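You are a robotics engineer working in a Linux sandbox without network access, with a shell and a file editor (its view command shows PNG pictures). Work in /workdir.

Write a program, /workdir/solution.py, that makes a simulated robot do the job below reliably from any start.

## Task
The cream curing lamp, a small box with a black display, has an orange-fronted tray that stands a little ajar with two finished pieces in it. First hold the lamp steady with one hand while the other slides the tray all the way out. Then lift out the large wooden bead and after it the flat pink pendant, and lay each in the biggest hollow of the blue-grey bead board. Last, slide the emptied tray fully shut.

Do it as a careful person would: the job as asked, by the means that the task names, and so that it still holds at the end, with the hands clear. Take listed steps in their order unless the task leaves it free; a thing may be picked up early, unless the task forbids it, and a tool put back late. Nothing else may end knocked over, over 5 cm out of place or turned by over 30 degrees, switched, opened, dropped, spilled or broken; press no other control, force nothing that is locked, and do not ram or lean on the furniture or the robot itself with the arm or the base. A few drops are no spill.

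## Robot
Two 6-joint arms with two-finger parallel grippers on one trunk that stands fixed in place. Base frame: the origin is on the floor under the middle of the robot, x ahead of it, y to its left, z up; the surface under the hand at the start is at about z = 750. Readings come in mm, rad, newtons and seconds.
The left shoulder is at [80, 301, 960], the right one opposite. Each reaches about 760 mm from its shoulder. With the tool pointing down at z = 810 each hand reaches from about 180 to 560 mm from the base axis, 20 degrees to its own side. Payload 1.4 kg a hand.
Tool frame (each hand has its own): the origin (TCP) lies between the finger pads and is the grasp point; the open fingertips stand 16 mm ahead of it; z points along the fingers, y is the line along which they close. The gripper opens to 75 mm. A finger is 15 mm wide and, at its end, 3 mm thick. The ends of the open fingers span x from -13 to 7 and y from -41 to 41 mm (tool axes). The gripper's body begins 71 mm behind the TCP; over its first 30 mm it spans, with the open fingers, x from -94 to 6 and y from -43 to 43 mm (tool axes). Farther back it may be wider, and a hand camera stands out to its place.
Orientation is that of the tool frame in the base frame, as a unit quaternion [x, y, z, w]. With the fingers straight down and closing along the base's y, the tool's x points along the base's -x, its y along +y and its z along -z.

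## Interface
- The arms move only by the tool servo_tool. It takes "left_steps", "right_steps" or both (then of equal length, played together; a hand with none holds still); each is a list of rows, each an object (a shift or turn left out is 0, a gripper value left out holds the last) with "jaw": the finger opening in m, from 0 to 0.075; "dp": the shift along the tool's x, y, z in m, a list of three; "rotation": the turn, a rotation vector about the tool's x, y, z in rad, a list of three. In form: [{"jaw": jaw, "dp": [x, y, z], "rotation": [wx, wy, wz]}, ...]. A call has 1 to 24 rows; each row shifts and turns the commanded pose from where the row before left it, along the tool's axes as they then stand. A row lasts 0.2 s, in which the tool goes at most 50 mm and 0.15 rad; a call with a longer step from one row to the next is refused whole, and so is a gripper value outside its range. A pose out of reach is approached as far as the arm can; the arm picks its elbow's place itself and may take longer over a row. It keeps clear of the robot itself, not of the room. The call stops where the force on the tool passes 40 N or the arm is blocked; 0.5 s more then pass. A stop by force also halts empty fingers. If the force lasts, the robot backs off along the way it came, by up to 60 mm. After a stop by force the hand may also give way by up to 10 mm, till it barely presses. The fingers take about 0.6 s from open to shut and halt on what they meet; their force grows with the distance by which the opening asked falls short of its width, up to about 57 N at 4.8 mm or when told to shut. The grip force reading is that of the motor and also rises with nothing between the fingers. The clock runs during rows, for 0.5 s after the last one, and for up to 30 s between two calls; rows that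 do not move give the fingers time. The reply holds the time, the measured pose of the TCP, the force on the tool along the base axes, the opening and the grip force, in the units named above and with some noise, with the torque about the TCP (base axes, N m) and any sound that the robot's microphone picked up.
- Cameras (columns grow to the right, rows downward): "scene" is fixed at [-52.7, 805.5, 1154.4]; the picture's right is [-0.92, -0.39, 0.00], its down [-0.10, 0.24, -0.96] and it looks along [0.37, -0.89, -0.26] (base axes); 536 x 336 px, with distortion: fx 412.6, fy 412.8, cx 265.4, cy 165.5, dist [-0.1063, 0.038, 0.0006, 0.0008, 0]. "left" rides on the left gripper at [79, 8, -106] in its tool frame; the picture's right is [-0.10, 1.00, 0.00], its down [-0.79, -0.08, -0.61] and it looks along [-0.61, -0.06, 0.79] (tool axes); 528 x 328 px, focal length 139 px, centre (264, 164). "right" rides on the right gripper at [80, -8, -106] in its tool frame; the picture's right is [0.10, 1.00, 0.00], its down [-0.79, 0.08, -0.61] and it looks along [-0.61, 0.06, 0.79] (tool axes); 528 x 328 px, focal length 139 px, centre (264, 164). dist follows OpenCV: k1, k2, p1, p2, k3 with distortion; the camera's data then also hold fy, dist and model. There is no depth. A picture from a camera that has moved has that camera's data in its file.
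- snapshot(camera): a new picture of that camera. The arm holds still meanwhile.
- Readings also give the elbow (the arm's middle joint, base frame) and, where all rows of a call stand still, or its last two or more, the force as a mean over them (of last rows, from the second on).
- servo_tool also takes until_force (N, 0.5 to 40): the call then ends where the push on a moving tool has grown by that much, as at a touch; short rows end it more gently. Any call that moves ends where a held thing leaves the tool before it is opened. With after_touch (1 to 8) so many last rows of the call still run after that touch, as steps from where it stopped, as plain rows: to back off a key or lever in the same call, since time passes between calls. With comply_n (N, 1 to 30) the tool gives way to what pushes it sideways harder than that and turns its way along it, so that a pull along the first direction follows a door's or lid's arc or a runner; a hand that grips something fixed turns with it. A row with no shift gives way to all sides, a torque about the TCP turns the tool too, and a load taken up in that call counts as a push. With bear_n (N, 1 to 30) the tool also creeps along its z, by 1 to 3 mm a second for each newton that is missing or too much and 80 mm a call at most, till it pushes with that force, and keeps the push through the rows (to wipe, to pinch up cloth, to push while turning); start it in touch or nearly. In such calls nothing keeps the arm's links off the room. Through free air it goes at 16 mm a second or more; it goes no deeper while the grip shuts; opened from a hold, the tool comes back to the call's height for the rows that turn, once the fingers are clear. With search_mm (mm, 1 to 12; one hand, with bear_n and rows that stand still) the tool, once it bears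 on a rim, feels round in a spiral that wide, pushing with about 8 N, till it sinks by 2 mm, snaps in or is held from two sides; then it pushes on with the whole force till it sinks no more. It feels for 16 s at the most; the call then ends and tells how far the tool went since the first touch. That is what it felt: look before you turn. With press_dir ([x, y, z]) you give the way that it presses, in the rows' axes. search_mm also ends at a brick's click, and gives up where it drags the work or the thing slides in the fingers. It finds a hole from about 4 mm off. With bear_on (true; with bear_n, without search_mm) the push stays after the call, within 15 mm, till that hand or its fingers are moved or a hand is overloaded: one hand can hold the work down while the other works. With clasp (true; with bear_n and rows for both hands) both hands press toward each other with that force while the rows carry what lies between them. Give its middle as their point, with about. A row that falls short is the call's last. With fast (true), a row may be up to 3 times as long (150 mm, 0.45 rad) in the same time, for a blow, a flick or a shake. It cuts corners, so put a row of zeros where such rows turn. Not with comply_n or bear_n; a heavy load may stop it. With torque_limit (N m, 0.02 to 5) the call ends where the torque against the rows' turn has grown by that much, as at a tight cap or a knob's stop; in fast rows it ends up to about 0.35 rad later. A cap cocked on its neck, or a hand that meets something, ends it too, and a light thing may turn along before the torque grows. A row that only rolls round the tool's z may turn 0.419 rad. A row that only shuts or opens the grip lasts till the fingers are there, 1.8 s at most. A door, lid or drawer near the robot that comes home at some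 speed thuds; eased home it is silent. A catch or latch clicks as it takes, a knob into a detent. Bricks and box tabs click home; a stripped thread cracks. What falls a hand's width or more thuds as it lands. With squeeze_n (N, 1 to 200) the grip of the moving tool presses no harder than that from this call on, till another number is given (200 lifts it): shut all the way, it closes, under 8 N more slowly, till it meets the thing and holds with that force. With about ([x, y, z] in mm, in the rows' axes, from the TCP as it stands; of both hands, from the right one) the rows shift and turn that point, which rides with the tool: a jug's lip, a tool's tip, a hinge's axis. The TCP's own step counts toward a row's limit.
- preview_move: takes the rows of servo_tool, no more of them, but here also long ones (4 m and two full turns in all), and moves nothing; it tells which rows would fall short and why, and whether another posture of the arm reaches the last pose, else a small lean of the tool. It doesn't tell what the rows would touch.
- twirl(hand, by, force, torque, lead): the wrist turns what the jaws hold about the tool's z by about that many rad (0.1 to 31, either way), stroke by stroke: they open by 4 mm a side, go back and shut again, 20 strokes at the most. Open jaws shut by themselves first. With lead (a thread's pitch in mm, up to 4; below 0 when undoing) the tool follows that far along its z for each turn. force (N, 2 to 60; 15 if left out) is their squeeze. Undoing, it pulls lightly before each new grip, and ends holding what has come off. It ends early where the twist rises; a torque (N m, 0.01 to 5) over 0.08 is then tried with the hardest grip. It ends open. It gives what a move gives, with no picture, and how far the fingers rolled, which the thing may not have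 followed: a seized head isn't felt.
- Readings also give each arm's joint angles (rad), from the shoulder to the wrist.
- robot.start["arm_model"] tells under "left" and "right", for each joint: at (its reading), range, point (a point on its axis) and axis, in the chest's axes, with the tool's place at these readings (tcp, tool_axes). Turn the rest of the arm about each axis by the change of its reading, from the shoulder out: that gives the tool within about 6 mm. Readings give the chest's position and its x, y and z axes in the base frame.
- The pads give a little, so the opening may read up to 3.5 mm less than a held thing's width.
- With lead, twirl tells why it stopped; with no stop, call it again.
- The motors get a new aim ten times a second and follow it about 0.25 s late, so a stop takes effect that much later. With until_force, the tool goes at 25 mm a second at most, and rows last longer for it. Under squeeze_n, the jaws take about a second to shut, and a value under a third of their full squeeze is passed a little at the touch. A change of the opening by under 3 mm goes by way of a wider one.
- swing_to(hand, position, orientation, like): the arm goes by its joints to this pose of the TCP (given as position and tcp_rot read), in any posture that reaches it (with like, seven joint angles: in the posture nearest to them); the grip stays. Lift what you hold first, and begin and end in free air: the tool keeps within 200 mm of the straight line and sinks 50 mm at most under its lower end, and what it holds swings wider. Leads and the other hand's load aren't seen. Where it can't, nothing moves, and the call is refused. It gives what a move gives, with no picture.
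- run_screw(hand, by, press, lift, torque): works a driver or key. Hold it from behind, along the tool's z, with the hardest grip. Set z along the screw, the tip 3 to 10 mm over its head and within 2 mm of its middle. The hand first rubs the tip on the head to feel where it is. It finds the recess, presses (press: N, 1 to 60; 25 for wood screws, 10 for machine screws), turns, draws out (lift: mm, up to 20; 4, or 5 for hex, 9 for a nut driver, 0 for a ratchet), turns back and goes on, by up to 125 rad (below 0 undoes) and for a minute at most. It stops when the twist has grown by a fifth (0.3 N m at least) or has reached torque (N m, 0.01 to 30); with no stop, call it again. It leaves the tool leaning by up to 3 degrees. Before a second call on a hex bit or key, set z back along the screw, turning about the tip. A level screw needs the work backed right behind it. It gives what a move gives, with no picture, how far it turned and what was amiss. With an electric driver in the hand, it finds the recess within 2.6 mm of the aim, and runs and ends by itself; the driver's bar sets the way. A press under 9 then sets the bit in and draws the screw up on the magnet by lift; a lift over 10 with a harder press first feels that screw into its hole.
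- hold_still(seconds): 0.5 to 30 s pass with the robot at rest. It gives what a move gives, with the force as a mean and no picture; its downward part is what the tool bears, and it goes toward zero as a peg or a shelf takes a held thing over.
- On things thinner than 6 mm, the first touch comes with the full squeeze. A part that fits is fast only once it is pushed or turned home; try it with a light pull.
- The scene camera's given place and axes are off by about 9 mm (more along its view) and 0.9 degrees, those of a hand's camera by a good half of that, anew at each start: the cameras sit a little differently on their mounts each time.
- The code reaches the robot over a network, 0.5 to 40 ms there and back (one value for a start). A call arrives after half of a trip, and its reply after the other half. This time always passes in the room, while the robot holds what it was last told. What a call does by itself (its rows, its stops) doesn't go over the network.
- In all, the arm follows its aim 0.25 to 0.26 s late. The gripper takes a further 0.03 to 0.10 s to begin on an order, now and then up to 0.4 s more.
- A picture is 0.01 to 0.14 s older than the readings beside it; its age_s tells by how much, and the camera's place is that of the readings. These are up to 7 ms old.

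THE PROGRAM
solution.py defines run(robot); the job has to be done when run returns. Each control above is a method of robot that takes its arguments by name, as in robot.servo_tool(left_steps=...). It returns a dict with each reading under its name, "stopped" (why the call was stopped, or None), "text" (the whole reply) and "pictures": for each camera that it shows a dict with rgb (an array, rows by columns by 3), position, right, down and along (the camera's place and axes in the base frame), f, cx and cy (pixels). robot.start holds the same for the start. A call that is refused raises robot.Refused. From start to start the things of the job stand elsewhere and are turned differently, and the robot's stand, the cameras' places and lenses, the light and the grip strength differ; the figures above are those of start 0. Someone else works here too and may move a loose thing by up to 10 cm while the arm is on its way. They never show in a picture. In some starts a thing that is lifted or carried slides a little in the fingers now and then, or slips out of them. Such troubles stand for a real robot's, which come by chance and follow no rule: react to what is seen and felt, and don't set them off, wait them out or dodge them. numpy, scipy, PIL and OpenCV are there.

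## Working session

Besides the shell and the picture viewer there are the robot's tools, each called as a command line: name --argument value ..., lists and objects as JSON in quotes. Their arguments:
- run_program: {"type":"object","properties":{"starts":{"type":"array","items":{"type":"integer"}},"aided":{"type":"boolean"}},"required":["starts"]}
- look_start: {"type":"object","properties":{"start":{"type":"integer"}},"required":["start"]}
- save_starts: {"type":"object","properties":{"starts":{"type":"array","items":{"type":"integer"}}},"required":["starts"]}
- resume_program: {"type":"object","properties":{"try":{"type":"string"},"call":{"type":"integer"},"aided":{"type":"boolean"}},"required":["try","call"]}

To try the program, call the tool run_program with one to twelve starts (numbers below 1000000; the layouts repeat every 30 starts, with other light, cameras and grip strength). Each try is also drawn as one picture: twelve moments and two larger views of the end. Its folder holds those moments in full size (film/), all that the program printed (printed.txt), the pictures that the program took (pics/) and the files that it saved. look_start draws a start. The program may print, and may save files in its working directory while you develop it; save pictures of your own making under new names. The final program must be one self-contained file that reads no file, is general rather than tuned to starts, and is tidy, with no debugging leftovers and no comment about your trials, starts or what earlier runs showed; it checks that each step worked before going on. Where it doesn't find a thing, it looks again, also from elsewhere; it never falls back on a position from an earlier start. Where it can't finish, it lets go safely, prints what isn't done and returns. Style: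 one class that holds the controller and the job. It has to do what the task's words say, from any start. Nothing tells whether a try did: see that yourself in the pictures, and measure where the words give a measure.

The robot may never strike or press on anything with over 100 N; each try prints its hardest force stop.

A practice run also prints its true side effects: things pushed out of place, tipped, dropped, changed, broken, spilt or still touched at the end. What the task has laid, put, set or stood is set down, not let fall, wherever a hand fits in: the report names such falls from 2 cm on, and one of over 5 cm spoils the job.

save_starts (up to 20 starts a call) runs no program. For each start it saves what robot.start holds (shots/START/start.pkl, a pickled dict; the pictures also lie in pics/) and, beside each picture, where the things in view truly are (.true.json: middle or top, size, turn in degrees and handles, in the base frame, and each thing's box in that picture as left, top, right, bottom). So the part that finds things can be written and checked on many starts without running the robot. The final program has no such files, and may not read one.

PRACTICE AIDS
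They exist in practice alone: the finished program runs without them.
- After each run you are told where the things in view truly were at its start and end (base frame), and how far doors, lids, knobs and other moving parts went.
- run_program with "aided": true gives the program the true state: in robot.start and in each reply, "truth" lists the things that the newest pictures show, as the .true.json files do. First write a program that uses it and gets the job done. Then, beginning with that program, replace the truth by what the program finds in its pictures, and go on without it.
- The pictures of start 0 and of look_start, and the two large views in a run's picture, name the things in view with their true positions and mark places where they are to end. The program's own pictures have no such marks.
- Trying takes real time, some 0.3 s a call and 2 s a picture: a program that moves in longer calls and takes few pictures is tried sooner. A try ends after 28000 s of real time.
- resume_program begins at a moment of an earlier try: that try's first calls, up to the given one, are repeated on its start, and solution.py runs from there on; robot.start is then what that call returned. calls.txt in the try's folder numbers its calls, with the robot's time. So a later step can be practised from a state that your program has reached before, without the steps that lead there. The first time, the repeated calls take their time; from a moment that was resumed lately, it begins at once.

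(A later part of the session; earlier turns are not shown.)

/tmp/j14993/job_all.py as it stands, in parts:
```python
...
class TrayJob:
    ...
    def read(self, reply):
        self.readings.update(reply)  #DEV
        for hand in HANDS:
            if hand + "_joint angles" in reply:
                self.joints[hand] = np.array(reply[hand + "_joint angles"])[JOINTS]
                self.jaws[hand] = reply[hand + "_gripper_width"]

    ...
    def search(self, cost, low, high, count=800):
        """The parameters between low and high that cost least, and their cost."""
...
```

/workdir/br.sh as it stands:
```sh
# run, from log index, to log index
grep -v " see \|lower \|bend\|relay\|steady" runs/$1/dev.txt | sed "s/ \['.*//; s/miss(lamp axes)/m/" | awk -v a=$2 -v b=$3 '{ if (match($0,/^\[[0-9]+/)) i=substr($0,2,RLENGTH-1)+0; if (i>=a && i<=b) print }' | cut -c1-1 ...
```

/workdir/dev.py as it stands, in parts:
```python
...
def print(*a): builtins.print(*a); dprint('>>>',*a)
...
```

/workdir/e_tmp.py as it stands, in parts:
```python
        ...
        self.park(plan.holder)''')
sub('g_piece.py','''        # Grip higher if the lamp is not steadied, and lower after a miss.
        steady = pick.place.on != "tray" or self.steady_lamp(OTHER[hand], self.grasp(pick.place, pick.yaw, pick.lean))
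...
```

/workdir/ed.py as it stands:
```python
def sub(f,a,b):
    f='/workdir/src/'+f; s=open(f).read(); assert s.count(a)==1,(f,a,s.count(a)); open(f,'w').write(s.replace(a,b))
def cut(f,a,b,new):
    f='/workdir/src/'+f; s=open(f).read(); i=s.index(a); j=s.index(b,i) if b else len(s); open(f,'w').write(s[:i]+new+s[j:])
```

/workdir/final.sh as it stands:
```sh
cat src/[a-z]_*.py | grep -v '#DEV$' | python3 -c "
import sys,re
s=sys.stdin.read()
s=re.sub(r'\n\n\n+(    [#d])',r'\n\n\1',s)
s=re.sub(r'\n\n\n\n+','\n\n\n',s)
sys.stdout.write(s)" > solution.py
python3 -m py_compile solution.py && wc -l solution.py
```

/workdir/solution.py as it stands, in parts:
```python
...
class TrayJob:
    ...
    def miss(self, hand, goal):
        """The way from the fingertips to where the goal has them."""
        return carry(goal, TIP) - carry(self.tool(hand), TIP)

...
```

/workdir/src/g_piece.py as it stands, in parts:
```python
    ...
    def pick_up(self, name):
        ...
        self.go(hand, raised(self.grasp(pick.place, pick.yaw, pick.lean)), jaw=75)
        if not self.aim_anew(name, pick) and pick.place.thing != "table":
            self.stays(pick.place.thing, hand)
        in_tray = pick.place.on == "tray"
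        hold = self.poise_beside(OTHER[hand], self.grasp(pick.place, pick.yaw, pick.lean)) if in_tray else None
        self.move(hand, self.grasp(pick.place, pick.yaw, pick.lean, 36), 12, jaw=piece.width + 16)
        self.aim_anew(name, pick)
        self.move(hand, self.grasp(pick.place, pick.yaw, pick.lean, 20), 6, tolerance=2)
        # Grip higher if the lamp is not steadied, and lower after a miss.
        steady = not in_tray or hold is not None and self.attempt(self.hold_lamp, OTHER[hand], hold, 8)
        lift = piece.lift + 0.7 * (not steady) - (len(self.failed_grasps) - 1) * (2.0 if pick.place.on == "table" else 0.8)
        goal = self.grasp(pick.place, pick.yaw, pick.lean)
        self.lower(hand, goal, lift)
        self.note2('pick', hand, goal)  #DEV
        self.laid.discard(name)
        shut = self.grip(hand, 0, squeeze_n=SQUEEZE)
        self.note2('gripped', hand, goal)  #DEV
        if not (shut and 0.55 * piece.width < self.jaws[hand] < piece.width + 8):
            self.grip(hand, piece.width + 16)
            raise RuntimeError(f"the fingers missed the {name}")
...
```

```bash
cd /workdir; for s in 327 353 323 177; do echo == $s; grep -n "missed\|carry\|pick \|gripped\|Trouble" runs/066_start$s/dev.txt | sed "s/ \['.*//; s/miss(lamp axes)/m/" | cut -c1-170; done
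```

```text
== 327
32:[70 t112] carry left 1.3 0.4 0.3 [490. -20.   0.]
42:[92 t137] pick left m [-2.2  0.3 -4.4] F [ 0.9 -0.3  0.3] slant 17.2 w 35.0
43:[94 t139] gripped left m [-2.2  0.6 -4.4] F [ 2.6 -1.  -0.6] slant 17.2 w 17.9
52:[120 t169] carry right 0.6 0.4 0.3 []
56:[137 t192] pick right m [ 1.2 -0.7 -4.4] F [-1.2 -3.5 -0.2] slant 17.2 w 35.0
57:[139 t194] gripped right m [ 0.9 -1.3 -3.8] F [ 0.2 -0.6  0.4] slant 17.2 w 17.9
80:[179 t243] carry left 3.2 1.4 0.3 [480. -30.   0.]
90:[202 t271] pick left m [-2.   0.2 -0.3] F [-3.3  0.6 -0.5] slant 17.2 w 43.1
91:[204 t273] gripped left m [-2.   0.2 -0.3] F [0.1 1.1 0.3] slant 17.2 w 25.5
102:[236 t316] carry right 1.5 0.8 0.2 []
106:[254 t346] pick right m [-0.3 -0.5 -1.5] F [-1.5 -1.7  0.8] slant 11.5 w 43.7
107:[256 t349] gripped right m [-0.7  1.3 -2.5] F [-0.1  1.   0.8] slant 11.5 w 0.0
108:>>> Trouble: the fingers missed the pendant.
113:[267 t358] carry right 1.0 0.3 0.2 []
117:[280 t376] pick right m [0.4 0.7 2.2] F [-3.5 -8.3 -0. ] slant 11.5 w 43.4
118:[282 t378] gripped right m [0.8 0.5 2.2] F [ 1.1  0.1 -0.2] slant 11.5 w 25.8
== 353
25:[67 t96] carry right 2.9 2.5 -0.2 []
36:[92 t133] pick right m [ 0.3  0.2 -3.8] F [ 0.4 -0.5  0.1] slant 11.5 w 35.0
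37:[94 t135] gripped right m [ 0.4 -0.9 -3.6] F [-0.2  3.8  1. ] slant 11.5 w 17.8
61:[135 t187] carry left 11.8 1.5 0.3 [ 370. -160.    0.]
71:[159 t216] pick left m [ 1.1  0.3 -1.1] F [ 0.1 -0.7  1.8] slant 17.2 w 42.8
72:[161 t218] gripped left m [ 0.3  0.  -1. ] F [ 1.9 -0.5 -0.2] slant 17.2 w 25.8
82:[190 t257] carry right 7.0 0.8 -0.1 []
87:[205 t278] pick right m [-0.5  0.8 -0.5] F [ 0.5 -0.1 -0.2] slant 5.7 w 43.4
88:[207 t281] gripped right m [-0.1  0.2 -1.3] F [ 1.2 -1.6 -0.8] slant 5.7 w 0.3
89:>>> Trouble: the fingers missed the pendant.
94:[218 t291] carry right 8.0 1.0 0.1 []
98:[229 t307] pick right m [ 0.2 -0.2  2.6] F [-0.6 -1.2  0.2] slant 5.7 w 47.7
99:[231 t310] gripped right m [-0.5 -0.2  2.6] F [ 0.4 -0.5  0.8] slant 5.7 w 25.8
== 323
25:[64 t91] carry right 3.1 2.5 -0.1 []
36:[88 t126] pick right m [-0.8 -1.1 -2.4] F [-1.   1.3  0.1] slant 5.7 w 34.9
37:[90 t128] gripped right m [ 0.1 -1.5 -1.8] F [-0.  -0.7 -0.4] slant 5.7 w 17.9
60:[137 t190] carry left 14.0 1.5 0.3 [490. -60.   0.]
71:[163 t221] pick left m [ 1.  -1.3 -0.3] F [2.2 0.7 1.5] slant 17.2 w 42.9
72:[165 t223] gripped left m [ 1.  -1.3 -0.3] F [1.5 0.3 0.2] slant 17.2 w 25.6
81:[191 t254] carry right 10.3 1.7 0.2 []
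85:[205 t277] pick right m [-0.8 -2.1 -0.6] F [-1.2  3.1 -0.3] slant 11.5 w 43.8
86:[207 t280] gripped right m [-0.5 -2.5  0.3] F [1.  0.5 0.8] slant 11.5 w 0.0
87:>>> Trouble: the fingers missed the pendant.
92:[219 t291] carry right 10.6 1.0 0.2 []
96:[231 t305] pick right m [-1.6 -0.7  4.6] F [ 0.1 -0.2  0.6] slant 11.5 w 42.9
97:[233 t307] gripped right m [-2.6 -1.4  5.1] F [-0.  -0.1  0.4] slant 11.5 w 25.6
== 177
31:[67 t108] carry left 1.5 0.3 0.3 [480. -30.   0.]
41:[90 t132] pick left m [ 1.7 -0.4 -3.5] F [ 4.4 -1.2  1. ] slant 17.2 w 35.1
42:[92 t134] gripped left m [ 1.6 -0.4 -3.7] F [ 0.5 -0.2  0.3] slant 17.2 w 17.7
51:[118 t168] carry right 0.3 0.2 0.2 []
55:[135 t195] pick right m [-0.   2.3 -5.5] F [2.8 4.3 0. ] slant 11.5 w 35.4
56:[137 t196] gripped right m [ 0.2  2.8 -5.5] F [-0.1 -1.4  0.3] slant 11.5 w 18.0
82:[179 t239] carry left 2.6 0.8 0.3 [500.   0.   0.]
92:[202 t267] pick left m [0.3 1.7 0.5] F [-0.6  1.1  0.1] slant 17.2 w 43.8
93:[204 t269] gripped left m [0.8 2.  1.1] F [-0.2  0.8  0.7] slant 17.2 w 25.8
102:[231 t304] carry right 2.8 1.5 0.3 []
106:[246 t329] pick right m [-0.2 -0.2  1.7] F [ 3.8  9.2 -0.1] slant 17.2 w 43.5
107:[248 t331] gripped right m [0.1 0.3 1.2] F [3.3 5.6 0.7] slant 17.2 w 25.5
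109:>>> Trouble: the right hand was stopped: stopped in row 3 (right hand): the held thing left the tool; the commanded pose is now the measured one.
110:>>> Trouble: the pendant slipped out of the fingers.
115:[262 t348] carry right 2.3 0.4 0.4 []
119:[275 t366] pick right m [ 1.8 -0.1 -1.7] F [ 0.5  3.  -0.6] slant 22.9 w 43.8
120:[277 t369] gripped right m [ 0.9 -0.2 -0.9] F [-0.2  0.2  1.2] slant 22.9 w 0.0
121:>>> Trouble: the fingers missed the pendant.
126:[289 t382] carry right 3.9 1.1 0.5 []
130:[303 t404] pick right m [-0.8  0.4 -1. ] F [3.  7.2 0.4] slant 28.6 w 43.2
131:[305 t407] gripped right m [-1.3 -0.8  1.1] F [1.8 5.2 0.5] slant 28.6 w 0.9
132:>>> Trouble: the fingers missed the pendant.
137:[317 t420] carry right 3.7 1.6 0.4 []
141:[336 t443] pick right m [-0.4  0.3  3.6] F [-3.7 -6.9 -0.4] slant 22.9 w 43.8
142:[338 t445] gripped right m [-1.8  1.   4.1] F [0.1 0.9 1.2] slant 22.9 w 25.8
```

```bash
cd /workdir; cat > t84.py <<'E'
import glob,re
rows=[]
for f in sorted(glob.glob('runs/0[4-6]*/dev.txt')):
    L=open(f).read().split('\n')
    steady=False
    for i,l in enumerate(L):
        if ' carry ' in l: steady=False
        if ' steady ' in l: steady=True
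        if ' pick ' in l and i+1<len(L) and 'gripped' in L[i+1]:
            m=re.search(r'pick (\w+) miss\(lamp axes\) \[\s*(\S+)\s+(\S+)\s+(\S+)\s*\].*slant (\S+) w (\S+)',l)
            w2=float(re.search(r' w (\S+)',L[i+1]).group(1))
            if not m: continue
            w=float(m.group(6))
            if w>40:
                slip=any('slipped' in x for x in L[i+2:i+6])
                rows.append((steady,m.group(1),float(m.group(4)),float(m.group(5)),w2,slip,f[5:-8]))
for st in (False,):
    for r in sorted([r for r in rows if r[0]==st],key=lambda r:r[2]): print(r)
import numpy as np
T=[r for r in rows if r[0]]
print(len(T),[r for r in T if r[4]<15])
E
python3 t84.py
```

```text
(False, 'right', -3.0, 22.9, 25.5, False, '064_start343')
(False, 'right', -2.5, 17.2, 25.8, False, '064_start312')
(False, 'right', -2.4, 22.9, 25.8, False, '052_start307')
(False, 'right', -2.2, 17.2, 25.8, False, '050_start315')
(False, 'right', -1.7, 22.9, 25.7, False, '052_start302')
(False, 'right', -1.7, 22.9, 0.0, False, '066_start177')
(False, 'right', -1.5, 11.5, 0.0, False, '066_start327')
(False, 'right', -1.4, 17.2, 25.7, False, '043_start12')
(False, 'right', -1.4, 22.9, 25.9, False, '064_start307')
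(False, 'right', -1.1, 17.2, 25.5, False, '064_start345')
(False, 'right', -1.0, 28.6, 0.9, False, '066_start177')
(False, 'right', -0.7, 22.9, 25.6, False, '050_start302')
(False, 'right', -0.6, 11.5, 0.0, False, '066_start323')
(False, 'right', -0.5, 5.7, 0.3, False, '066_start353')
(False, 'right', -0.4, 28.6, 25.5, False, '050_start317')
(False, 'right', -0.1, 17.2, 25.8, False, '051_start327')
(False, 'right', -0.0, 22.9, 25.6, False, '050_start320')
(False, 'right', 0.3, 17.2, 25.5, False, '052_start327')
(False, 'right', 0.5, 11.5, 25.5, False, '050_start327')
(False, 'right', 1.2, 11.5, 25.6, False, '051_start323')
(False, 'right', 1.6, 11.5, 0.0, False, '051_start323')
(False, 'right', 1.7, 17.2, 25.5, True, '066_start177')
(False, 'right', 2.2, 11.5, 25.8, False, '066_start327')
(False, 'right', 2.6, 5.7, 25.8, False, '066_start353')
(False, 'right', 3.6, 22.9, 25.8, False, '066_start177')
(False, 'right', 4.6, 11.5, 25.6, False, '066_start323')
37 [(True, 'left', -1.5, 17.2, 0.0, False, '043_start12'), (True, 'left', -1.8, 22.9, 0.0, False, '050_start302'), (True, 'right', -0.9, 22.9, 0.0, False, '051_start314'), (True, 'left', -2.3, 22.9, 4.2, False, '051_start327')]
```

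```bash
cd /workdir; python3 - <<'E'
from ed import *
sub('g_piece.py','''        # Grip higher if the lamp is not steadied, and lower after a miss.
''','''        # Grip higher if the lamp is not steadied, and lower after a miss and on the table, which bears a touch.
''')
sub('g_piece.py','''        lift = piece.lift + 0.7 * (not steady) - (len(self.failed_grasps) - 1) * (2.0 if pick.place.on == "table" else 0.8)
''','''        tries = len(self.failed_grasps)
        lift = piece.lift + 0.7 * (not steady) - (2.0 * tries if pick.place.on == "table" else 0.8 * (tries - 1))
''')
E
sh final.sh; grep -n "DEV\|truth\|self.say\|note2" solution.py; cp solution.py final_v3.py; rm -rf src_bak11; cp -r src src_bak11
```

```text
1667 solution.py
```

run_program --starts '[360,361,362,363,364,365,366,367,368,369]'

```text
start 360: the program ran to its end; ended at 359 s after 181 calls; force stops 0; side effects: none; picture: runs/067_start360/film.png
truly, at the start (base frame, mm): uv resin lamp middle [414.0, 198.0, 790.0], turned -105.0 degrees; uv lamp tray middle [374.0, 209.0, 768.0], slid to 20.0 (shut 0.0, open 95.0); large wooden bead middle [379.0, 230.0, 771.0], turned -106.0 degrees; near bead board big well top [577.0, -124.0, 754.0], turned -109.0 degrees; resin pendant middle [375.0, 193.0, 766.0], turned -106.0 degrees; uv lamp start key middle [375.0, 167.0, 829.0], slid to -0.0 (shut 0.0, open 2.0); uv resin lamp plug middle [488.0, 317.0, 771.0], turned -94.0 degrees; uv resin lamp cord middle [481.0, 290.0, 763.0]; white triangle scoop middle [526.0, -6.0, 770.0], turned 97.0 degrees; clear elastic spool middle [485.0, -196.0, 770.0], turned -110.0 degrees; near bead board middle [535.0, -109.0, 757.0], turned -109.0 degrees; resin pendant middle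 [563.0, 354.0, 752.0], turned -60.0 degrees; metal bangle middle [575.0, 260.0, 753.0], turned -90.0 degrees; resin pendant middle [573.0, 389.0, 752.0], turned -85.0 degrees
truly, at the end (base frame, mm): uv resin lamp middle [414.0, 198.0, 790.0], turned -105.0 degrees; uv lamp tray middle [393.0, 204.0, 768.0], slid to -0.0 (shut 0.0, open 95.0); large wooden bead middle [567.0, -144.0, 761.0], turned -163.0 degrees; near bead board big well top [577.0, -124.0, 754.0], turned -109.0 degrees; resin pendant middle [579.0, -107.0, 756.0], turned 139.0 degrees; uv lamp start key middle [375.0, 167.0, 829.0], slid to -0.0 (shut 0.0, open 2.0); uv resin lamp plug middle [488.0, 317.0, 771.0], turned -94.0 degrees; uv resin lamp cord middle [481.0, 290.0, 763.0]; lid middle [555.0, -475.0, 815.0], turned -90.0 degrees; resin pendant middle [563.0, 354.0, 752.0], turned -60.0 degrees; lid middle [555.0, -550.0, 815.0], turned -90.0 degrees; resin pendant middle [573.0, 389.0, 752.0], turned -85.0 degrees; jar of blue pony beads middle [555.0, -475.0, 784.0], turned -90.0 degrees; jar of lilac round beads middle [555.0, -550.0, 784.0], turned -90.0 degrees; clear elastic spool middle [485.0, -196.0, 770.0], turned -110.0 degrees; metal bangle middle [575.0, 260.0, 753.0], turned -90.0 degrees
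truly, parts that move: uv lamp tray slides from 0 (shut) to 95 (open) mm: 20 at the start, -0 to 95 on the way, -0 at the end; uv lamp start key slides from 0 (shut) to 2 (open) mm: -0 at the start, -0 to -0 on the way, -0 at the end; dial turns from 0 (shut) to 355 (open) degrees: 0 at the start, 0 to 0 on the way, 0 at the end; hair claw jaw turns from 0 (shut) to 38 (open) degrees: -0 at the start, -0 to -0 on the way, -0 at the end; cleaner start key slides from 0 (shut) to 2 (open) mm: -0 at the start, -0 to -0 on the way, -0 at the end; cleaner lid turns from 0 (shut) to 102 (open) degrees: -0 at the start, -0 to -0 on the way, -0 at the end; tweezer arm turns from 0 (shut) to 8 (open) degrees: -0 at the start, -0 to -0 on the way, -0 at the end
Trouble: the left hand was stopped: stopped in row 8 (left hand): the held thing left the tool; the commanded pose is now the measured one.
Trouble: the pendant slipped out of the fingers.
The job is done.

start 361: the program ran to its end; ended at 351 s after 169 calls; force stops 0; side effects: none; picture: runs/067_start361/film.png
truly, at the start (base frame, mm): uv resin lamp middle [409.0, 104.0, 790.0], turned 88.0 degrees; uv lamp tray middle [451.0, 103.0, 768.0], slid to 20.0 (shut 0.0, open 95.0); large wooden bead middle [450.0, 81.0, 771.0], turned 88.0 degrees; near bead board big well top [441.0, -141.0, 754.0], turned 81.0 degrees; resin pendant middle [446.0, 118.0, 766.0], turned 88.0 degrees; uv resin lamp plug middle [360.0, 6.0, 771.0], turned -90.0 degrees; near bead board middle [485.0, -148.0, 757.0], turned 81.0 degrees; clear elastic spool middle [518.0, -54.0, 770.0], turned 81.0 degrees; uv resin lamp cord middle [306.0, 41.0, 778.0]; uv lamp start key middle [440.0, 143.0, 829.0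], slid to -0.0 (shut 0.0, open 2.0); white triangle scoop middle [512.0, -248.0, 770.0], turned -73.0 degrees; hair claw jaw middle [526.0, -376.0, 767.0], turned to -0.0 degrees (shut 0.0, open 38.0); pouch drawstring middle [581.0, -333.0, 753.0]; orange segment hair claw middle [527.0, -373.0, 757.0], turned -90.0 degrees; cotton drawstring pouch middle [535.0, -383.0, 752.0], its own corners [[474.0, -336.0, 756.0], [476.0, -434.0, 756.0], [587.0, -434.0, 750.0], [592.0, -345.0, 752.0]], 100% lying open; metal bangle middle [525.0, 210.0, 753.0], turned -90.0 degrees
truly, at the end (base frame, mm): uv resin lamp middle [409.0, 104.0, 790.0], turned 88.0 degrees; uv lamp tray middle [431.0, 103.0, 768.0], slid to 0.5 (shut 0.0, open 95.0); large wooden bead middle [442.0, -122.0, 761.0], turned 117.0 degrees; near bead board big well top [441.0, -141.0, 754.0], turned 81.0 degrees; resin pendant middle [435.0, -162.0, 756.0], turned 70.0 degrees; lid middle [505.0, -525.0, 815.0], turned -90.0 degrees; jar of blue pony beads middle [505.0, -525.0, 784.0], turned -90.0 degrees; lid middle [505.0, -600.0, 815.0], turned -90.0 degrees; hair claw jaw middle [526.0, -376.0, 767.0], turned to -0.0 degrees (shut 0.0, open 38.0); resin pendant middle [523.0, 339.0, 752.0], turned -85.0 degrees; uv lamp start key middle [440.0, 143.0, 829.0], slid to -0.0 (shut 0.0, open 2.0); resin pendant middle [513.0, 305.0, 752.0], turned -60.0 degrees; orange segment hair claw middle [527.0, -373.0, 757.0], turned -90.0 degrees; cotton drawstring pouch middle [535.0, -383.0, 752.0], its own corners [[474.0, -336.0, 756.0], [476.0, -434.0, 756.0], [587.0, -434.0, 750.0], [592.0, -345.0, 752.0]], 100% lying open; jar of lilac round beads middle [505.0, -600.0, 784.0], turned -90.0 degrees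; white triangle scoop middle [512.0, -248.0, 770.0], turned -73.0 degrees
truly, parts that move: uv lamp tray slides from 0 (shut) to 95 (open) mm: 20 at the start, 0.5 to 95 on the way, 0.5 at the end; uv lamp start key slides from 0 (shut) to 2 (open) mm: -0 at the start, -0 to -0 on the way, -0 at the end; hair claw jaw turns from 0 (shut) to 38 (open) degrees: -0 at the start, -0 to -0 on the way, -0 at the end; dial turns from 0 (shut) to 355 (open) degrees: 0 at the start, 0 to 0 on the way, 0 at the end; cleaner lid turns from 0 (shut) to 102 (open) degrees: -0 at the start, -0 to -0 on the way, -0 at the end; cleaner start key slides from 0 (shut) to 2 (open) mm: -0 at the start, -0 to -0 on the way, -0 at the end
The job is done.

start 362: the program ran to its end; ended at 411 s after 208 calls; force stops 0; side effects: none; picture: runs/067_start362/film.png
truly, at the start (base frame, mm): uv resin lamp middle [336.0, 67.0, 790.0], turned -148.0 degrees; uv lamp tray middle [314.0, 102.0, 768.0], slid to 20.0 (shut 0.0, open 95.0); large wooden bead middle [332.0, 114.0, 771.0], turned -148.0 degrees; near bead board big well top [518.0, -226.0, 754.0], turned -162.0 degrees; resin pendant middle [304.0, 90.0, 766.0], turned -148.0 degrees; uv lamp start key middle [286.0, 71.0, 829.0], slid to -0.0 (shut 0.0, open 2.0); uv resin lamp plug middle [412.0, -35.0, 771.0], turned -79.0 degrees; clear elastic spool middle [405.0, -195.0, 770.0], turned -163.0 degrees; uv resin lamp cord middle [417.0, -22.0, 775.0]; near bead board middle [504.0, -183.0, 757.0], turned -162.0 degrees; white triangle scoop middle [581.0, -114.0, 770.0], turned 44.0 degrees; metal bangle middle [575.0, 210.0, 753.0], turned -90.0 degrees; resin pendant middle [563.0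, 305.0, 752.0], turned -60.0 degrees; hair claw jaw middle [576.0, -376.0, 767.0], turned to -0.0 degrees (shut 0.0, open 38.0); resin pendant middle [573.0, 339.0, 752.0], turned -85.0 degrees; orange segment hair claw middle [577.0, -373.0, 757.0], turned -90.0 degrees
truly, at the end (base frame, mm): uv resin lamp middle [336.0, 67.0, 790.0], turned -148.0 degrees; uv lamp tray middle [324.0, 85.0, 768.0], slid to -0.0 (shut 0.0, open 95.0); large wooden bead middle [490.0, -235.0, 761.0], turned 114.0 degrees; near bead board big well top [518.0, -226.0, 754.0], turned -162.0 degrees; resin pendant middle [522.0, -222.0, 756.0], turned 141.0 degrees; clear elastic spool middle [405.0, -195.0, 770.0], turned -163.0 degrees; lid middle [555.0, -525.0, 815.0], turned -90.0 degrees; jar of blue pony beads middle [555.0, -525.0, 784.0], turned -90.0 degrees; lid middle [555.0, -600.0, 815.0], turned -90.0 degrees; hair claw jaw middle [576.0, -376.0, 767.0], turned to -0.0 degrees (shut 0.0, open 38.0); uv lamp start key middle [286.0, 71.0, 829.0], slid to -0.0 (shut 0.0, open 2.0); orange segment hair claw middle [577.0, -373.0, 757.0], turned -90.0 degrees; cotton drawstring pouch middle [585.0, -383.0, 752.0], its own corners [[524.0, -336.0, 756.0], [526.0, -434.0, 756.0], [637.0, -434.0, 750.0], [642.0, -345.0, 752.0]], 100% lying open; jar of lilac round beads middle [555.0, -600.0, 784.0], turned -90.0 degrees; resin pendant middle [573.0, 339.0, 752.0], turned -85.0 degrees; resin pendant middle [563.0, 305.0, 752.0], turned -60.0 degrees
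truly, parts that move: uv lamp tray slides from 0 (shut) to 95 (open) mm: 20 at the start, -0 to 95 on the way, -0 at the end; uv lamp start key slides from 0 (shut) to 2 (open) mm: -0 at the start, -0 to -0 on the way, -0 at the end; hair claw jaw turns from 0 (shut) to 38 (open) degrees: -0 at the start, -0 to -0 on the way, -0 at the end; dial turns from 0 (shut) to 355 (open) degrees: 0 at the start, 0 to 0 on the way, 0 at the end; cleaner start key slides from 0 (shut) to 2 (open) mm: -0 at the start, -0 to -0 on the way, -0 at the end
The job is done.

start 363: the program ran to its end; ended at 346 s after 184 calls; force stops 0; side effects: none; picture: runs/067_start363/film.png
truly, at the start (base frame, mm): uv resin lamp middle [364.0, 181.0, 790.0], turned -177.0 degrees; uv lamp tray middle [362.0, 223.0, 768.0], slid to 20.0 (shut 0.0, open 95.0); large wooden bead middle [384.0, 223.0, 771.0], turned -178.0 degrees; near bead board big well top [557.0, -36.0, 754.0], turned -52.0 degrees; resin pendant middle [347.0, 217.0, 766.0], turned -178.0 degrees; uv lamp start key middle [322.0, 209.0, 829.0], slid to -0.0 (shut 0.0, open 2.0); white triangle scoop middle [431.0, -15.0, 770.0], turned 154.0 degrees; uv resin lamp cord middle [447.0, 113.0, 763.0]; uv resin lamp plug middle [467.0, 134.0, 780.0], turned -95.0 degrees; near bead board middle [522.0, -63.0, 757.0], turned -52.0 degrees; clear elastic spool middle [568.0, -152.0, 770.0], turned -53.0 degrees; metal bangle middle [575.0, 310.0, 753.0], turned -90.0 degrees; resin pendant middle [563.0, 404.0, 752.0], turned -60.0 degrees; resin pendant middle [573.0, 439.0, 752.0], turned -85.0 degrees; hair claw jaw middle [576.0, -276.0, 767.0], turned to -0.0 degrees (shut 0.0, open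 38.0)
truly, at the end (base frame, mm): uv resin lamp middle [365.0, 180.0, 790.0], turned -177.0 degrees; uv lamp tray middle [364.0, 202.0, 768.0], slid to -0.0 (shut 0.0, open 95.0); large wooden bead middle [538.0, -14.0, 761.0], turned 131.0 degrees; near bead board big well top [558.0, -36.0, 754.0], turned -52.0 degrees; resin pendant middle [556.0, -47.0, 756.0], turned 85.0 degrees; uv lamp start key middle [323.0, 208.0, 829.0], slid to -0.0 (shut 0.0, open 2.0); lid middle [555.0, -425.0, 815.0], turned -90.0 degrees; lid middle [555.0, -500.0, 815.0], turned -90.0 degrees; jar of blue pony beads middle [555.0, -425.0, 784.0], turned -90.0 degrees; jar of lilac round beads middle [555.0, -500.0, 784.0], turned -90.0 degrees; resin pendant middle [563.0, 404.0, 752.0], turned -60.0 degrees; resin pendant middle [573.0, 439.0, 752.0], turned -85.0 degrees; uv resin lamp plug middle [469.0, 133.0, 781.0], turned -97.0 degrees; metal bangle middle [575.0, 310.0, 753.0], turned -90.0 degrees; hair claw jaw middle [576.0, -276.0, 767.0], turned to -0.0 degrees (shut 0.0, open 38.0); orange segment hair claw middle [577.0, -273.0, 757.0], turned -90.0 degrees
truly, parts that move: uv lamp tray slides from 0 (shut) to 95 (open) mm: 20 at the start, -0 to 95 on the way, -0 at the end; uv lamp start key slides from 0 (shut) to 2 (open) mm: -0 at the start, -0 to -0 on the way, -0 at the end; hair claw jaw turns from 0 (shut) to 38 (open) degrees: -0 at the start, -0 to -0 on the way, -0 at the end; cleaner start key slides from 0 (shut) to 2 (open) mm: -0 at the start, -0 to -0 on the way, -0 at the end; dial turns from 0 (shut) to 355 (open) degrees: 0 at the start, 0 to 0 on the way, 0 at the end
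Trouble: the left hand was stopped: stopped in row 8 (left hand): the held thing left the tool; the commanded pose is now the measured one.
Trouble: the pendant slipped out of the fingers.
The job is done.

start 364: the program ran to its end; ended at 338 s after 165 calls; force stops 0; side effects: none; picture: runs/067_start364/film.png
truly, at the start (base frame, mm): uv resin lamp middle [346.0, -50.0, 790.0], turned -147.0 degrees; uv lamp tray middle [324.0, -14.0, 768.0], slid to 20.0 (shut 0.0, open 95.0); large wooden bead middle [342.0, -2.0, 771.0], turned -147.0 degrees; near bead board big well top [274.0, -318.0, 754.0], turned -2.0 degrees; resin pendant middle [314.0, -27.0, 766.0], turned -147.0 degrees; uv lamp start key middle [297.0, -46.0, 829.0], slid to -0.0 (shut 0.0, open 2.0); clear elastic spool middle [370.0, -385.0, 770.0], turned -3.0 degrees; near bead board middle [272.0, -363.0, 757.0], turned -2.0 degrees; uv resin lamp cord middle [465.0, -81.0, 774.0]; uv resin lamp plug middle [537.0, -84.0, 771.0], turned -136.0 degrees; white triangle scoop middle [176.0, -402.0, 770.0], turned -156.0 degrees; metal bangle middle [555.0, -187.0, 753.0], turned -135.0 degrees; resin pendant middle [613.0, -112.0, 752.0], turned -105.0 degrees; cleaner start key middle [660.0, -295.0, 801.0], slid to -0.0 (shut 0.0, open 2.0); resin pendant middle [645.0, -95.0, 752.0], turned -130.0 degrees
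truly, at the end (base frame, mm): uv resin lamp middle [346.0, -49.0, 790.0], turned -147.0 degrees; uv lamp tray middle [335.0, -31.0, 768.0], slid to -0.0 (shut 0.0, open 95.0); large wooden bead middle [302.0, -320.0, 761.0], turned -10.0 degrees; near bead board big well top [274.0, -318.0, 754.0], turned -2.0 degrees; resin pendant middle [249.0, -311.0, 756.0], turned 58.0 degrees; white triangle scoop middle [176.0, -402.0, 770.0], turned -156.0 degrees; near bead board middle [272.0, -363.0, 757.0], turned -2.0 degrees; clear elastic spool middle [370.0, -385.0, 770.0], turned -3.0 degrees; hair claw jaw middle [142.0, -602.0, 767.0], turned to -0.0 degrees (shut 0.0, open 38.0); pouch drawstring middle [211.0, -611.0, 753.0]; orange segment hair claw middle [144.0, -601.0, 757.0], turned -135.0 degrees; cotton drawstring pouch middle [143.0, -614.0, 752.0], its own corners [[133.0, -537.0, 756.0], [65.0, -608.0, 756.0], [144.0, -687.0, 750.0], [211.0, -627.0, 752.0]], 100% lying open; pouch drawstring middle [124.0, -684.0, 752.0]; lid middle [21.0, -693.0, 815.0], turned -135.0 degrees; long steel tweezers middle [530.0, -602.0, 780.0], turned 2.0 degrees; brown bead strand middle [177.0, -743.0, 760.0]
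truly, parts that move: uv lamp tray slides from 0 (shut) to 95 (open) mm: 20 at the start, -0 to 95 on the way, -0 at the end; uv lamp start key slides from 0 (shut) to 2 (open) mm: -0 at the start, -0 to -0 on the way, -0 at the end; cleaner start key slides from 0 (shut) to 2 (open) mm: -0 at the start, -0 to -0 on the way, -0 at the end; tweezer arm turns from 0 (shut) to 8 (open) degrees: -0 at the start, -0 to -0 on the way, -0 at the end; hair claw jaw turns from 0 (shut) to 38 (open) degrees: -0 at the start, -0 to -0 on the way, -0 at the end; dial turns from 0 (shut) to 355 (open) degrees: 0 at the start, 0 to 0 on the way, 0 at the end
The job is done.

start 365: the program ran to its end; ended at 147 s after 67 calls; force stops 0; side effects: none; picture: runs/067_start365/film.png
truly, at the start (base frame, mm): uv resin lamp middle [391.0, -95.0, 790.0], turned 119.0 degrees; uv lamp tray middle [424.0, -77.0, 768.0], slid to 15.5 (shut 0.0, open 95.0); large wooden bead middle [438.0, -94.0, 771.0], turned 116.0 degrees; near bead board big well top [236.0, -440.0, 754.0], turned 152.0 degrees; resin pendant middle [416.0, -65.0, 766.0], turned 119.0 degrees; uv lamp start key middle [398.0, -45.0, 829.0], slid to -0.0 (shut 0.0, open 2.0); white triangle scoop middle [361.0, -407.0, 770.0], turned -2.0 degrees; near bead board middle [257.0, -400.0, 757.0], turned 152.0 degrees; clear elastic spool middle [180.0, -338.0, 770.0], turned 151.0 degrees; uv resin lamp cord middle [433.0, -113.0, 770.0]; uv resin lamp plug middle [541.0, -81.0, 773.0], turned -114.0 degrees; metal bangle middle [555.0, -187.0, 753.0], turned -135.0 degrees; pouch drawstring middle [211.0, -611.0, 753.0]; hair claw jaw middle [142.0, -602.0, 767.0], turned to -0.0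 degrees (shut 0.0, open 38.0); cleaner start key middle [660.0, -295.0, 801.0], slid to -0.0 (shut 0.0, open 2.0); long steel tweezers middle [530.0, -602.0, 780.0], turned 2.0 degrees
truly, at the end (base frame, mm): uv resin lamp middle [392.0, -95.0, 790.0], turned 119.0 degrees; uv lamp tray middle [425.0, -76.0, 768.0], slid to 16.0 (shut 0.0, open 95.0); large wooden bead middle [439.0, -94.0, 771.0], turned 116.0 degrees; near bead board big well top [236.0, -440.0, 754.0], turned 152.0 degrees; resin pendant middle [417.0, -64.0, 766.0], turned 119.0 degrees; near bead board middle [257.0, -400.0, 757.0], turned 152.0 degrees; clear elastic spool middle [180.0, -338.0, 770.0], turned 151.0 degrees; white triangle scoop middle [361.0, -407.0, 770.0], turned -2.0 degrees; hair claw jaw middle [142.0, -602.0, 767.0], turned to -0.0 degrees (shut 0.0, open 38.0); pouch drawstring middle [211.0, -611.0, 753.0]; orange segment hair claw middle [144.0, -601.0, 757.0], turned -135.0 degrees; cotton drawstring pouch middle [143.0, -614.0, 752.0], its own corners [[133.0, -537.0, 756.0], [65.0, -608.0, 756.0], [144.0, -687.0, 750.0], [211.0, -627.0, 752.0]], 100% lying open; pouch drawstring middle [124.0, -684.0, 752.0]; lid middle [21.0, -693.0, 815.0], turned -135.0 degrees; brown bead strand middle [177.0, -743.0, 760.0]; long steel tweezers middle [530.0, -602.0, 780.0], turned 2.0 degrees
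truly, parts that move: uv lamp tray slides from 0 (shut) to 95 (open) mm: 15.5 at the start, 15.5 to 16.8 on the way, 16 at the end; uv lamp start key slides from 0 (shut) to 2 (open) mm: -0 at the start, -0 to -0 on the way, -0 at the end; hair claw jaw turns from 0 (shut) to 38 (open) degrees: -0 at the start, -0 to -0 on the way, -0 at the end; cleaner start key slides from 0 (shut) to 2 (open) mm: -0 at the start, -0 to -0 on the way, -0 at the end; tweezer arm turns from 0 (shut) to 8 (open) degrees: -0 at the start, -0 to -0 on the way, -0 at the end; cleaner lid turns from 0 (shut) to 102 (open) degrees: -0 at the start, -0 to -0 on the way, -0 at the end
Trouble: the tray does not slide.
Trouble: the tray does not slide.
Not done: slide the tray out; lay the bead in the big hollow; lay the pendant in the big hollow; shut the tray; see that the bead still lies in the big hollow; see that the pendant still lies in the big hollow.

start 366: the program ran to its end; ended at 275 s after 144 calls; force stops 0; side effects: none; picture: runs/067_start366/film.png
truly, at the start (base frame, mm): uv resin lamp middle [383.0, 171.0, 790.0], turned -4.0 degrees; uv lamp tray middle [380.0, 129.0, 768.0], slid to 20.0 (shut 0.0, open 95.0); large wooden bead middle [358.0, 131.0, 771.0], turned -4.0 degrees; near bead board big well top [443.0, -68.0, 754.0], turned 23.0 degrees; resin pendant middle [395.0, 133.0, 766.0], turned -4.0 degrees; uv lamp start key middle [420.0, 138.0, 829.0], slid to -0.0 (shut 0.0, open 2.0); uv resin lamp cord middle [346.0, 287.0, 769.0]; uv resin lamp plug middle [440.0, 320.0, 771.0], turned -90.0 degrees; metal bangle middle [525.0, 260.0, 753.0], turned -90.0 degrees; white triangle scoop middle [391.0, -185.0, 770.0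], turned -130.0 degrees; resin pendant middle [513.0, 355.0, 752.0], turned -60.0 degrees; near bead board middle [461.0, -109.0, 757.0], turned 23.0 degrees; resin pendant middle [523.0, 389.0, 752.0], turned -85.0 degrees; clear elastic spool middle [558.0, -87.0, 770.0], turned 23.0 degrees; hair claw jaw middle [526.0, -326.0, 767.0], turned to -0.0 degrees (shut 0.0, open 38.0); cleaner lid middle [759.0, 300.0, 858.0], turned to -0.0 degrees (shut 0.0, open 102.0)
truly, at the end (base frame, mm): uv resin lamp middle [383.0, 171.0, 790.0], turned -4.0 degrees; uv lamp tray middle [381.0, 149.0, 768.0], slid to -0.0 (shut 0.0, open 95.0); large wooden bead middle [415.0, -83.0, 761.0], turned 22.0 degrees; near bead board big well top [443.0, -68.0, 754.0], turned 23.0 degrees; resin pendant middle [456.0, -69.0, 756.0], turned -62.0 degrees; uv resin lamp cord middle [346.0, 287.0, 769.0]; uv resin lamp plug middle [440.0, 320.0, 771.0], turned -90.0 degrees; lid middle [505.0, -475.0, 815.0], turned -90.0 degrees; lid middle [505.0, -550.0, 815.0], turned -90.0 degrees; jar of blue pony beads middle [505.0, -475.0, 784.0], turned -90.0 degrees; white triangle scoop middle [391.0, -185.0, 770.0], turned -130.0 degrees; resin pendant middle [513.0, 355.0, 752.0], turned -60.0 degrees; jar of lilac round beads middle [505.0, -550.0, 784.0], turned -90.0 degrees; resin pendant middle [523.0, 389.0, 752.0], turned -85.0 degrees; uv lamp start key middle [420.0, 138.0, 829.0], slid to -0.0 (shut 0.0, open 2.0); hair claw jaw middle [526.0, -326.0, 767.0], turned to -0.0 degrees (shut 0.0, open 38.0)
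truly, parts that move: uv lamp tray slides from 0 (shut) to 95 (open) mm: 20 at the start, -0 to 95 on the way, -0 at the end; uv lamp start key slides from 0 (shut) to 2 (open) mm: -0 at the start, -0 to -0 on the way, -0 at the end; hair claw jaw turns from 0 (shut) to 38 (open) degrees: -0 at the start, -0 to -0 on the way, -0 at the end; cleaner lid turns from 0 (shut) to 102 (open) degrees: -0 at the start, -0 to -0 on the way, -0 at the end; dial turns from 0 (shut) to 355 (open) degrees: 0 at the start, 0 to 0 on the way, 0 at the end; cleaner start key slides from 0 (shut) to 2 (open) mm: -0 at the start, -0 to -0 on the way, -0 at the end
The job is done.

start 367: the program ran to its end; ended at 476 s after 244 calls; force stops 0; side effects: none; picture: runs/067_start367/film.png
truly, at the start (base frame, mm): uv resin lamp middle [556.0, 127.0, 790.0], turned -127.0 degrees; uv lamp tray middle [522.0, 152.0, 768.0], slid to 20.0 (shut 0.0, open 95.0); large wooden bead middle [535.0, 170.0, 771.0], turned -127.0 degrees; near bead board big well top [613.0, -147.0, 754.0], turned -135.0 degrees; resin pendant middle [517.0, 137.0, 766.0], turned -127.0 degrees; hair claw jaw middle [425.0, -249.0, 767.0], turned to -0.0 degrees (shut 0.0, open 38.0); clear elastic spool middle [500.0, -173.0, 770.0], turned -135.0 degrees; orange segment hair claw middle [427.0, -248.0, 757.0], turned -135.0 degrees; cotton drawstring pouch middle [426.0, -260.0, 752.0], its own corners [[416.0, -184.0, 756.0], [348.0, -255.0, 756.0], [427.0, -333.0, 750.0], [493.0, -274.0, 752.0]], 100% lying open; lid middle [304.0, -339.0, 815.0], turned -135.0 degrees; uv lamp start key middle [508.0, 113.0, 829.0], slid to -0.0 (shut 0.0, open 2.0); jar of blue pony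 beads middle [304.0, -339.0, 784.0], turned -135.0 degrees; near bead board middle [582.0, -116.0, 757.0], turned -135.0 degrees; pouch drawstring middle [407.0, -331.0, 752.0]; lid middle [251.0, -392.0, 815.0], turned -135.0 degrees; white triangle scoop middle [618.0, -19.0, 770.0], turned 71.0 degrees
truly, at the end (base frame, mm): uv resin lamp middle [556.0, 127.0, 790.0], turned -127.0 degrees; uv lamp tray middle [538.0, 140.0, 768.0], slid to -0.0 (shut 0.0, open 95.0); large wooden bead middle [595.0, -162.0, 763.0], turned -40.0 degrees; near bead board big well top [614.0, -147.0, 754.0], turned -135.0 degrees; resin pendant middle [616.0, -137.0, 756.0], turned -48.0 degrees; lid middle [251.0, -392.0, 815.0], turned -135.0 degrees; lid middle [304.0, -339.0, 815.0], turned -135.0 degrees; jar of lilac round beads middle [251.0, -392.0, 784.0], turned -135.0 degrees; jar of blue pony beads middle [304.0, -339.0, 784.0], turned -135.0 degrees; teaspoon middle [318.0, -410.0, 757.0], turned -131.0 degrees; kitchen scale middle [184.0, -559.0, 759.0], turned -135.0 degrees; kitchen scale tare button middle [84.0, -537.0, 769.0], slid to -0.0 (shut 0.0, open 2.0); pouch drawstring middle [407.0, -331.0, 752.0]; brown bead strand middle [460.0, -390.0, 760.0]; jade bead strand middle [431.0, -545.0, 760.0]; ash pearl box middle [478.0, -494.0, 769.0], turned -134.0 degrees
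truly, parts that move: uv lamp tray slides from 0 (shut) to 95 (open) mm: 20 at the start, -0 to 95 on the way, -0 at the end; hair claw jaw turns from 0 (shut) to 38 (open) degrees: -0 at the start, -0 to -0 on the way, -0 at the end; uv lamp start key slides from 0 (shut) to 2 (open) mm: -0 at the start, -0 to -0 on the way, -0 at the end; tweezer arm turns from 0 (shut) to 8 (open) degrees: -0 at the start, -0 to -0 on the way, -0 at the end; cleaner start key slides from 0 (shut) to 2 (open) mm: -0 at the start, -0 to -0 on the way, -0 at the end; press ram slides from -1 (shut) to 19 (open) mm: 0 at the start, 0 to 0 on the way, 0 at the end; press lever turns from 0 (shut) to 76 (open) degrees: -0 at the start, -0 to -0 on the way, -0 at the end; kitchen scale tare button slides from 0 (shut) to 2 (open) mm: -0 at the start, -0 to -0 on the way, -0 at the end
Trouble: the right hand was stopped: stopped in row 16 (right hand): the held thing left the tool; the commanded pose is now the measured one.
Trouble: the bead slipped out of the fingers.
The job is done.

start 368: the program ran to its end; ended at 471 s after 239 calls; force stops 0; side effects: none; picture: runs/067_start368/film.png
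truly, at the start (base frame, mm): uv resin lamp middle [358.0, 205.0, 794.0], turned 9.0 degrees; uv lamp tray middle [364.0, 165.0, 769.0], slid to 21.0 (shut 0.0, open 95.0); near bead board big well top [471.0, -116.0, 754.0], turned 95.0 degrees; resin pendant middle [381.0, 157.0, 766.0], turned 10.0 degrees; uv lamp start key middle [402.0, 179.0, 831.0], slid to -0.0 (shut 0.0, open 2.0); uv resin lamp cord middle [367.0, 283.0, 761.0]; uv resin lamp plug middle [440.0, 318.0, 771.0], turned -91.0 degrees; metal bangle middle [525.0, 260.0, 753.0], turned -90.0 degrees; near bead board middle [516.0, -112.0, 757.0], turned 95.0 degrees; clear elastic spool middle [525.0, -13.0, 770.0], turned 95.0 degrees; resin pendant middle [513.0, 355.0, 752.0], turned -60.0 degrees; resin pendant middle [523.0, 389.0, 752.0], turned -85.0 degrees; white triangle scoop middle [567.0, -202.0, 770.0], turned -59.0 degrees; hair claw jaw middle [526.0, -326.0, 767.0], turned to -0.0 degrees (shut 0.0, open 38.0); orange segment hair claw middle [527.0, -323.0, 757.0], turned -90.0 degrees; cotton drawstring pouch middle [535.0, -333.0, 752.0], its own corners [[474.0, -286.0, 756.0], [476.0, -384.0, 756.0], [587.0, -384.0, 750.0], [592.0, -295.0, 752.0]], 100% lying open
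truly, at the end (base frame, mm): uv resin lamp middle [357.0, 205.0, 793.0], turned 10.0 degrees; uv lamp tray middle [360.0, 185.0, 770.0], slid to 0.0 (shut 0.0, open 95.0); large wooden bead middle [473.0, -137.0, 761.0], turned -68.0 degrees; near bead board big well top [471.0, -116.0, 754.0], turned 95.0 degrees; resin pendant middle [469.0, -97.0, 756.0], turned -62.0 degrees; uv resin lamp cord middle [366.0, 283.0, 761.0]; uv resin lamp plug middle [440.0, 318.0, 771.0], turned -92.0 degrees; lid middle [505.0, -475.0, 815.0], turned -90.0 degrees; uv lamp start key middle [402.0, 180.0, 830.0], slid to -0.0 (shut 0.0, open 2.0); lid middle [505.0, -550.0, 815.0], turned -90.0 degrees; jar of blue pony beads middle [505.0, -475.0, 784.0], turned -90.0 degrees; resin pendant middle [513.0, 355.0, 752.0], turned -60.0 degrees; resin pendant middle [523.0, 389.0, 752.0], turned -85.0 degrees; jar of lilac round beads middle [505.0, -550.0, 784.0], turned -90.0 degrees; hair claw jaw middle [526.0, -326.0, 767.0], turned to -0.0 degrees (shut 0.0, open 38.0); orange segment hair claw middle [527.0, -323.0, 757.0], turned -90.0 degrees
truly, parts that move: uv lamp tray slides from 0 (shut) to 95 (open) mm: 21 at the start, -0 to 95 on the way, 0 at the end; uv lamp start key slides from 0 (shut) to 2 (open) mm: -0 at the start, -0 to -0 on the way, -0 at the end; hair claw jaw turns from 0 (shut) to 38 (open) degrees: -0 at the start, -0 to -0 on the way, -0 at the end; cleaner start key slides from 0 (shut) to 2 (open) mm: -0 at the start, -0 to -0 on the way, -0 at the end; dial turns from 0 (shut) to 355 (open) degrees: 0 at the start, 0 to 0 on the way, 0 at the end; cleaner lid turns from 0 (shut) to 102 (open) degrees: -0 at the start, -0 to -0 on the way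, -0 at the end
Trouble: the right hand does not settle at its goal.
Trouble: the right hand does not settle at its goal.
Trouble: the right hand does not settle at its goal.
The job is done.

start 369: the program ran to its end; ended at 247 s after 132 calls; force stops 0; side effects: none; picture: runs/067_start369/film.png
truly, at the start (base frame, mm): uv resin lamp middle [294.0, 137.0, 790.0], turned -5.0 degrees; uv lamp tray middle [290.0, 95.0, 768.0], slid to 20.1 (shut 0.0, open 95.0); large wooden bead middle [268.0, 96.0, 771.0], turned -4.0 degrees; near bead board big well top [439.0, -104.0, 754.0], turned 14.0 degrees; resin pendant middle [306.0, 99.0, 766.0], turned -4.0 degrees; uv lamp start key middle [331.0, 103.0, 829.0], slid to -0.0 (shut 0.0, open 2.0); white triangle scoop middle [369.0, -211.0, 770.0], turned -140.0 degrees; near bead board middle [450.0, -147.0, 757.0], turned 14.0 degrees; uv resin lamp cord middle [324.0, 265.0, 761.0]; clear elastic spool middle [550.0, -141.0, 770.0], turned 14.0 degrees; uv resin lamp plug middle [434.0, 316.0, 771.0], turned -91.0 degrees; metal bangle middle [525.0, 260.0, 753.0], turned -90.0 degrees; hair claw jaw middle [526.0, -326.0, 767.0], turned to -0.0 degrees (shut 0.0, open 38.0); orange segment hair claw middle [527.0, -323.0, 757.0], turned -90.0 degrees; cotton drawstring pouch middle [535.0, -333.0, 752.0], its own corners [[474.0, -286.0, 756.0], [476.0, -384.0, 756.0], [587.0, -384.0, 750.0], [592.0, -295.0, 752.0]], 100% lying open; resin pendant middle [513.0, 354.0, 752.0], turned -60.0 degrees
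truly, at the end (base frame, mm): uv resin lamp middle [294.0, 137.0, 790.0], turned -5.0 degrees; uv lamp tray middle [292.0, 115.0, 768.0], slid to -0.0 (shut 0.0, open 95.0); large wooden bead middle [409.0, -113.0, 761.0], turned 16.0 degrees; near bead board big well top [439.0, -104.0, 754.0], turned 14.0 degrees; resin pendant middle [453.0, -105.0, 756.0], turned -61.0 degrees; uv resin lamp cord middle [324.0, 265.0, 761.0]; uv resin lamp plug middle [434.0, 316.0, 771.0], turned -91.0 degrees; lid middle [505.0, -475.0, 815.0], turned -90.0 degrees; white triangle scoop middle [369.0, -211.0, 770.0], turned -140.0 degrees; lid middle [505.0, -550.0, 815.0], turned -90.0 degrees; jar of blue pony beads middle [505.0, -475.0, 784.0], turned -90.0 degrees; jar of lilac round beads middle [505.0, -550.0, 784.0], turned -90.0 degrees; resin pendant middle [513.0, 354.0, 752.0], turned -60.0 degrees; resin pendant middle [523.0, 389.0, 752.0], turned -85.0 degrees; uv lamp start key middle [331.0, 103.0, 829.0], slid to -0.0 (shut 0.0, open 2.0); hair claw jaw middle [526.0, -326.0, 767.0], turned to -0.0 degrees (shut 0.0, open 38.0)
truly, parts that move: uv lamp tray slides from 0 (shut) to 95 (open) mm: 20.1 at the start, -0 to 95 on the way, -0 at the end; uv lamp start key slides from 0 (shut) to 2 (open) mm: -0 at the start, -0 to -0 on the way, -0 at the end; hair claw jaw turns from 0 (shut) to 38 (open) degrees: -0 at the start, -0 to -0 on the way, -0 at the end; dial turns from 0 (shut) to 355 (open) degrees: 0 at the start, 0 to 0 on the way, 0 at the end; cleaner start key slides from 0 (shut) to 2 (open) mm: -0 at the start, -0 to -0 on the way, -0 at the end
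The job is done.
```

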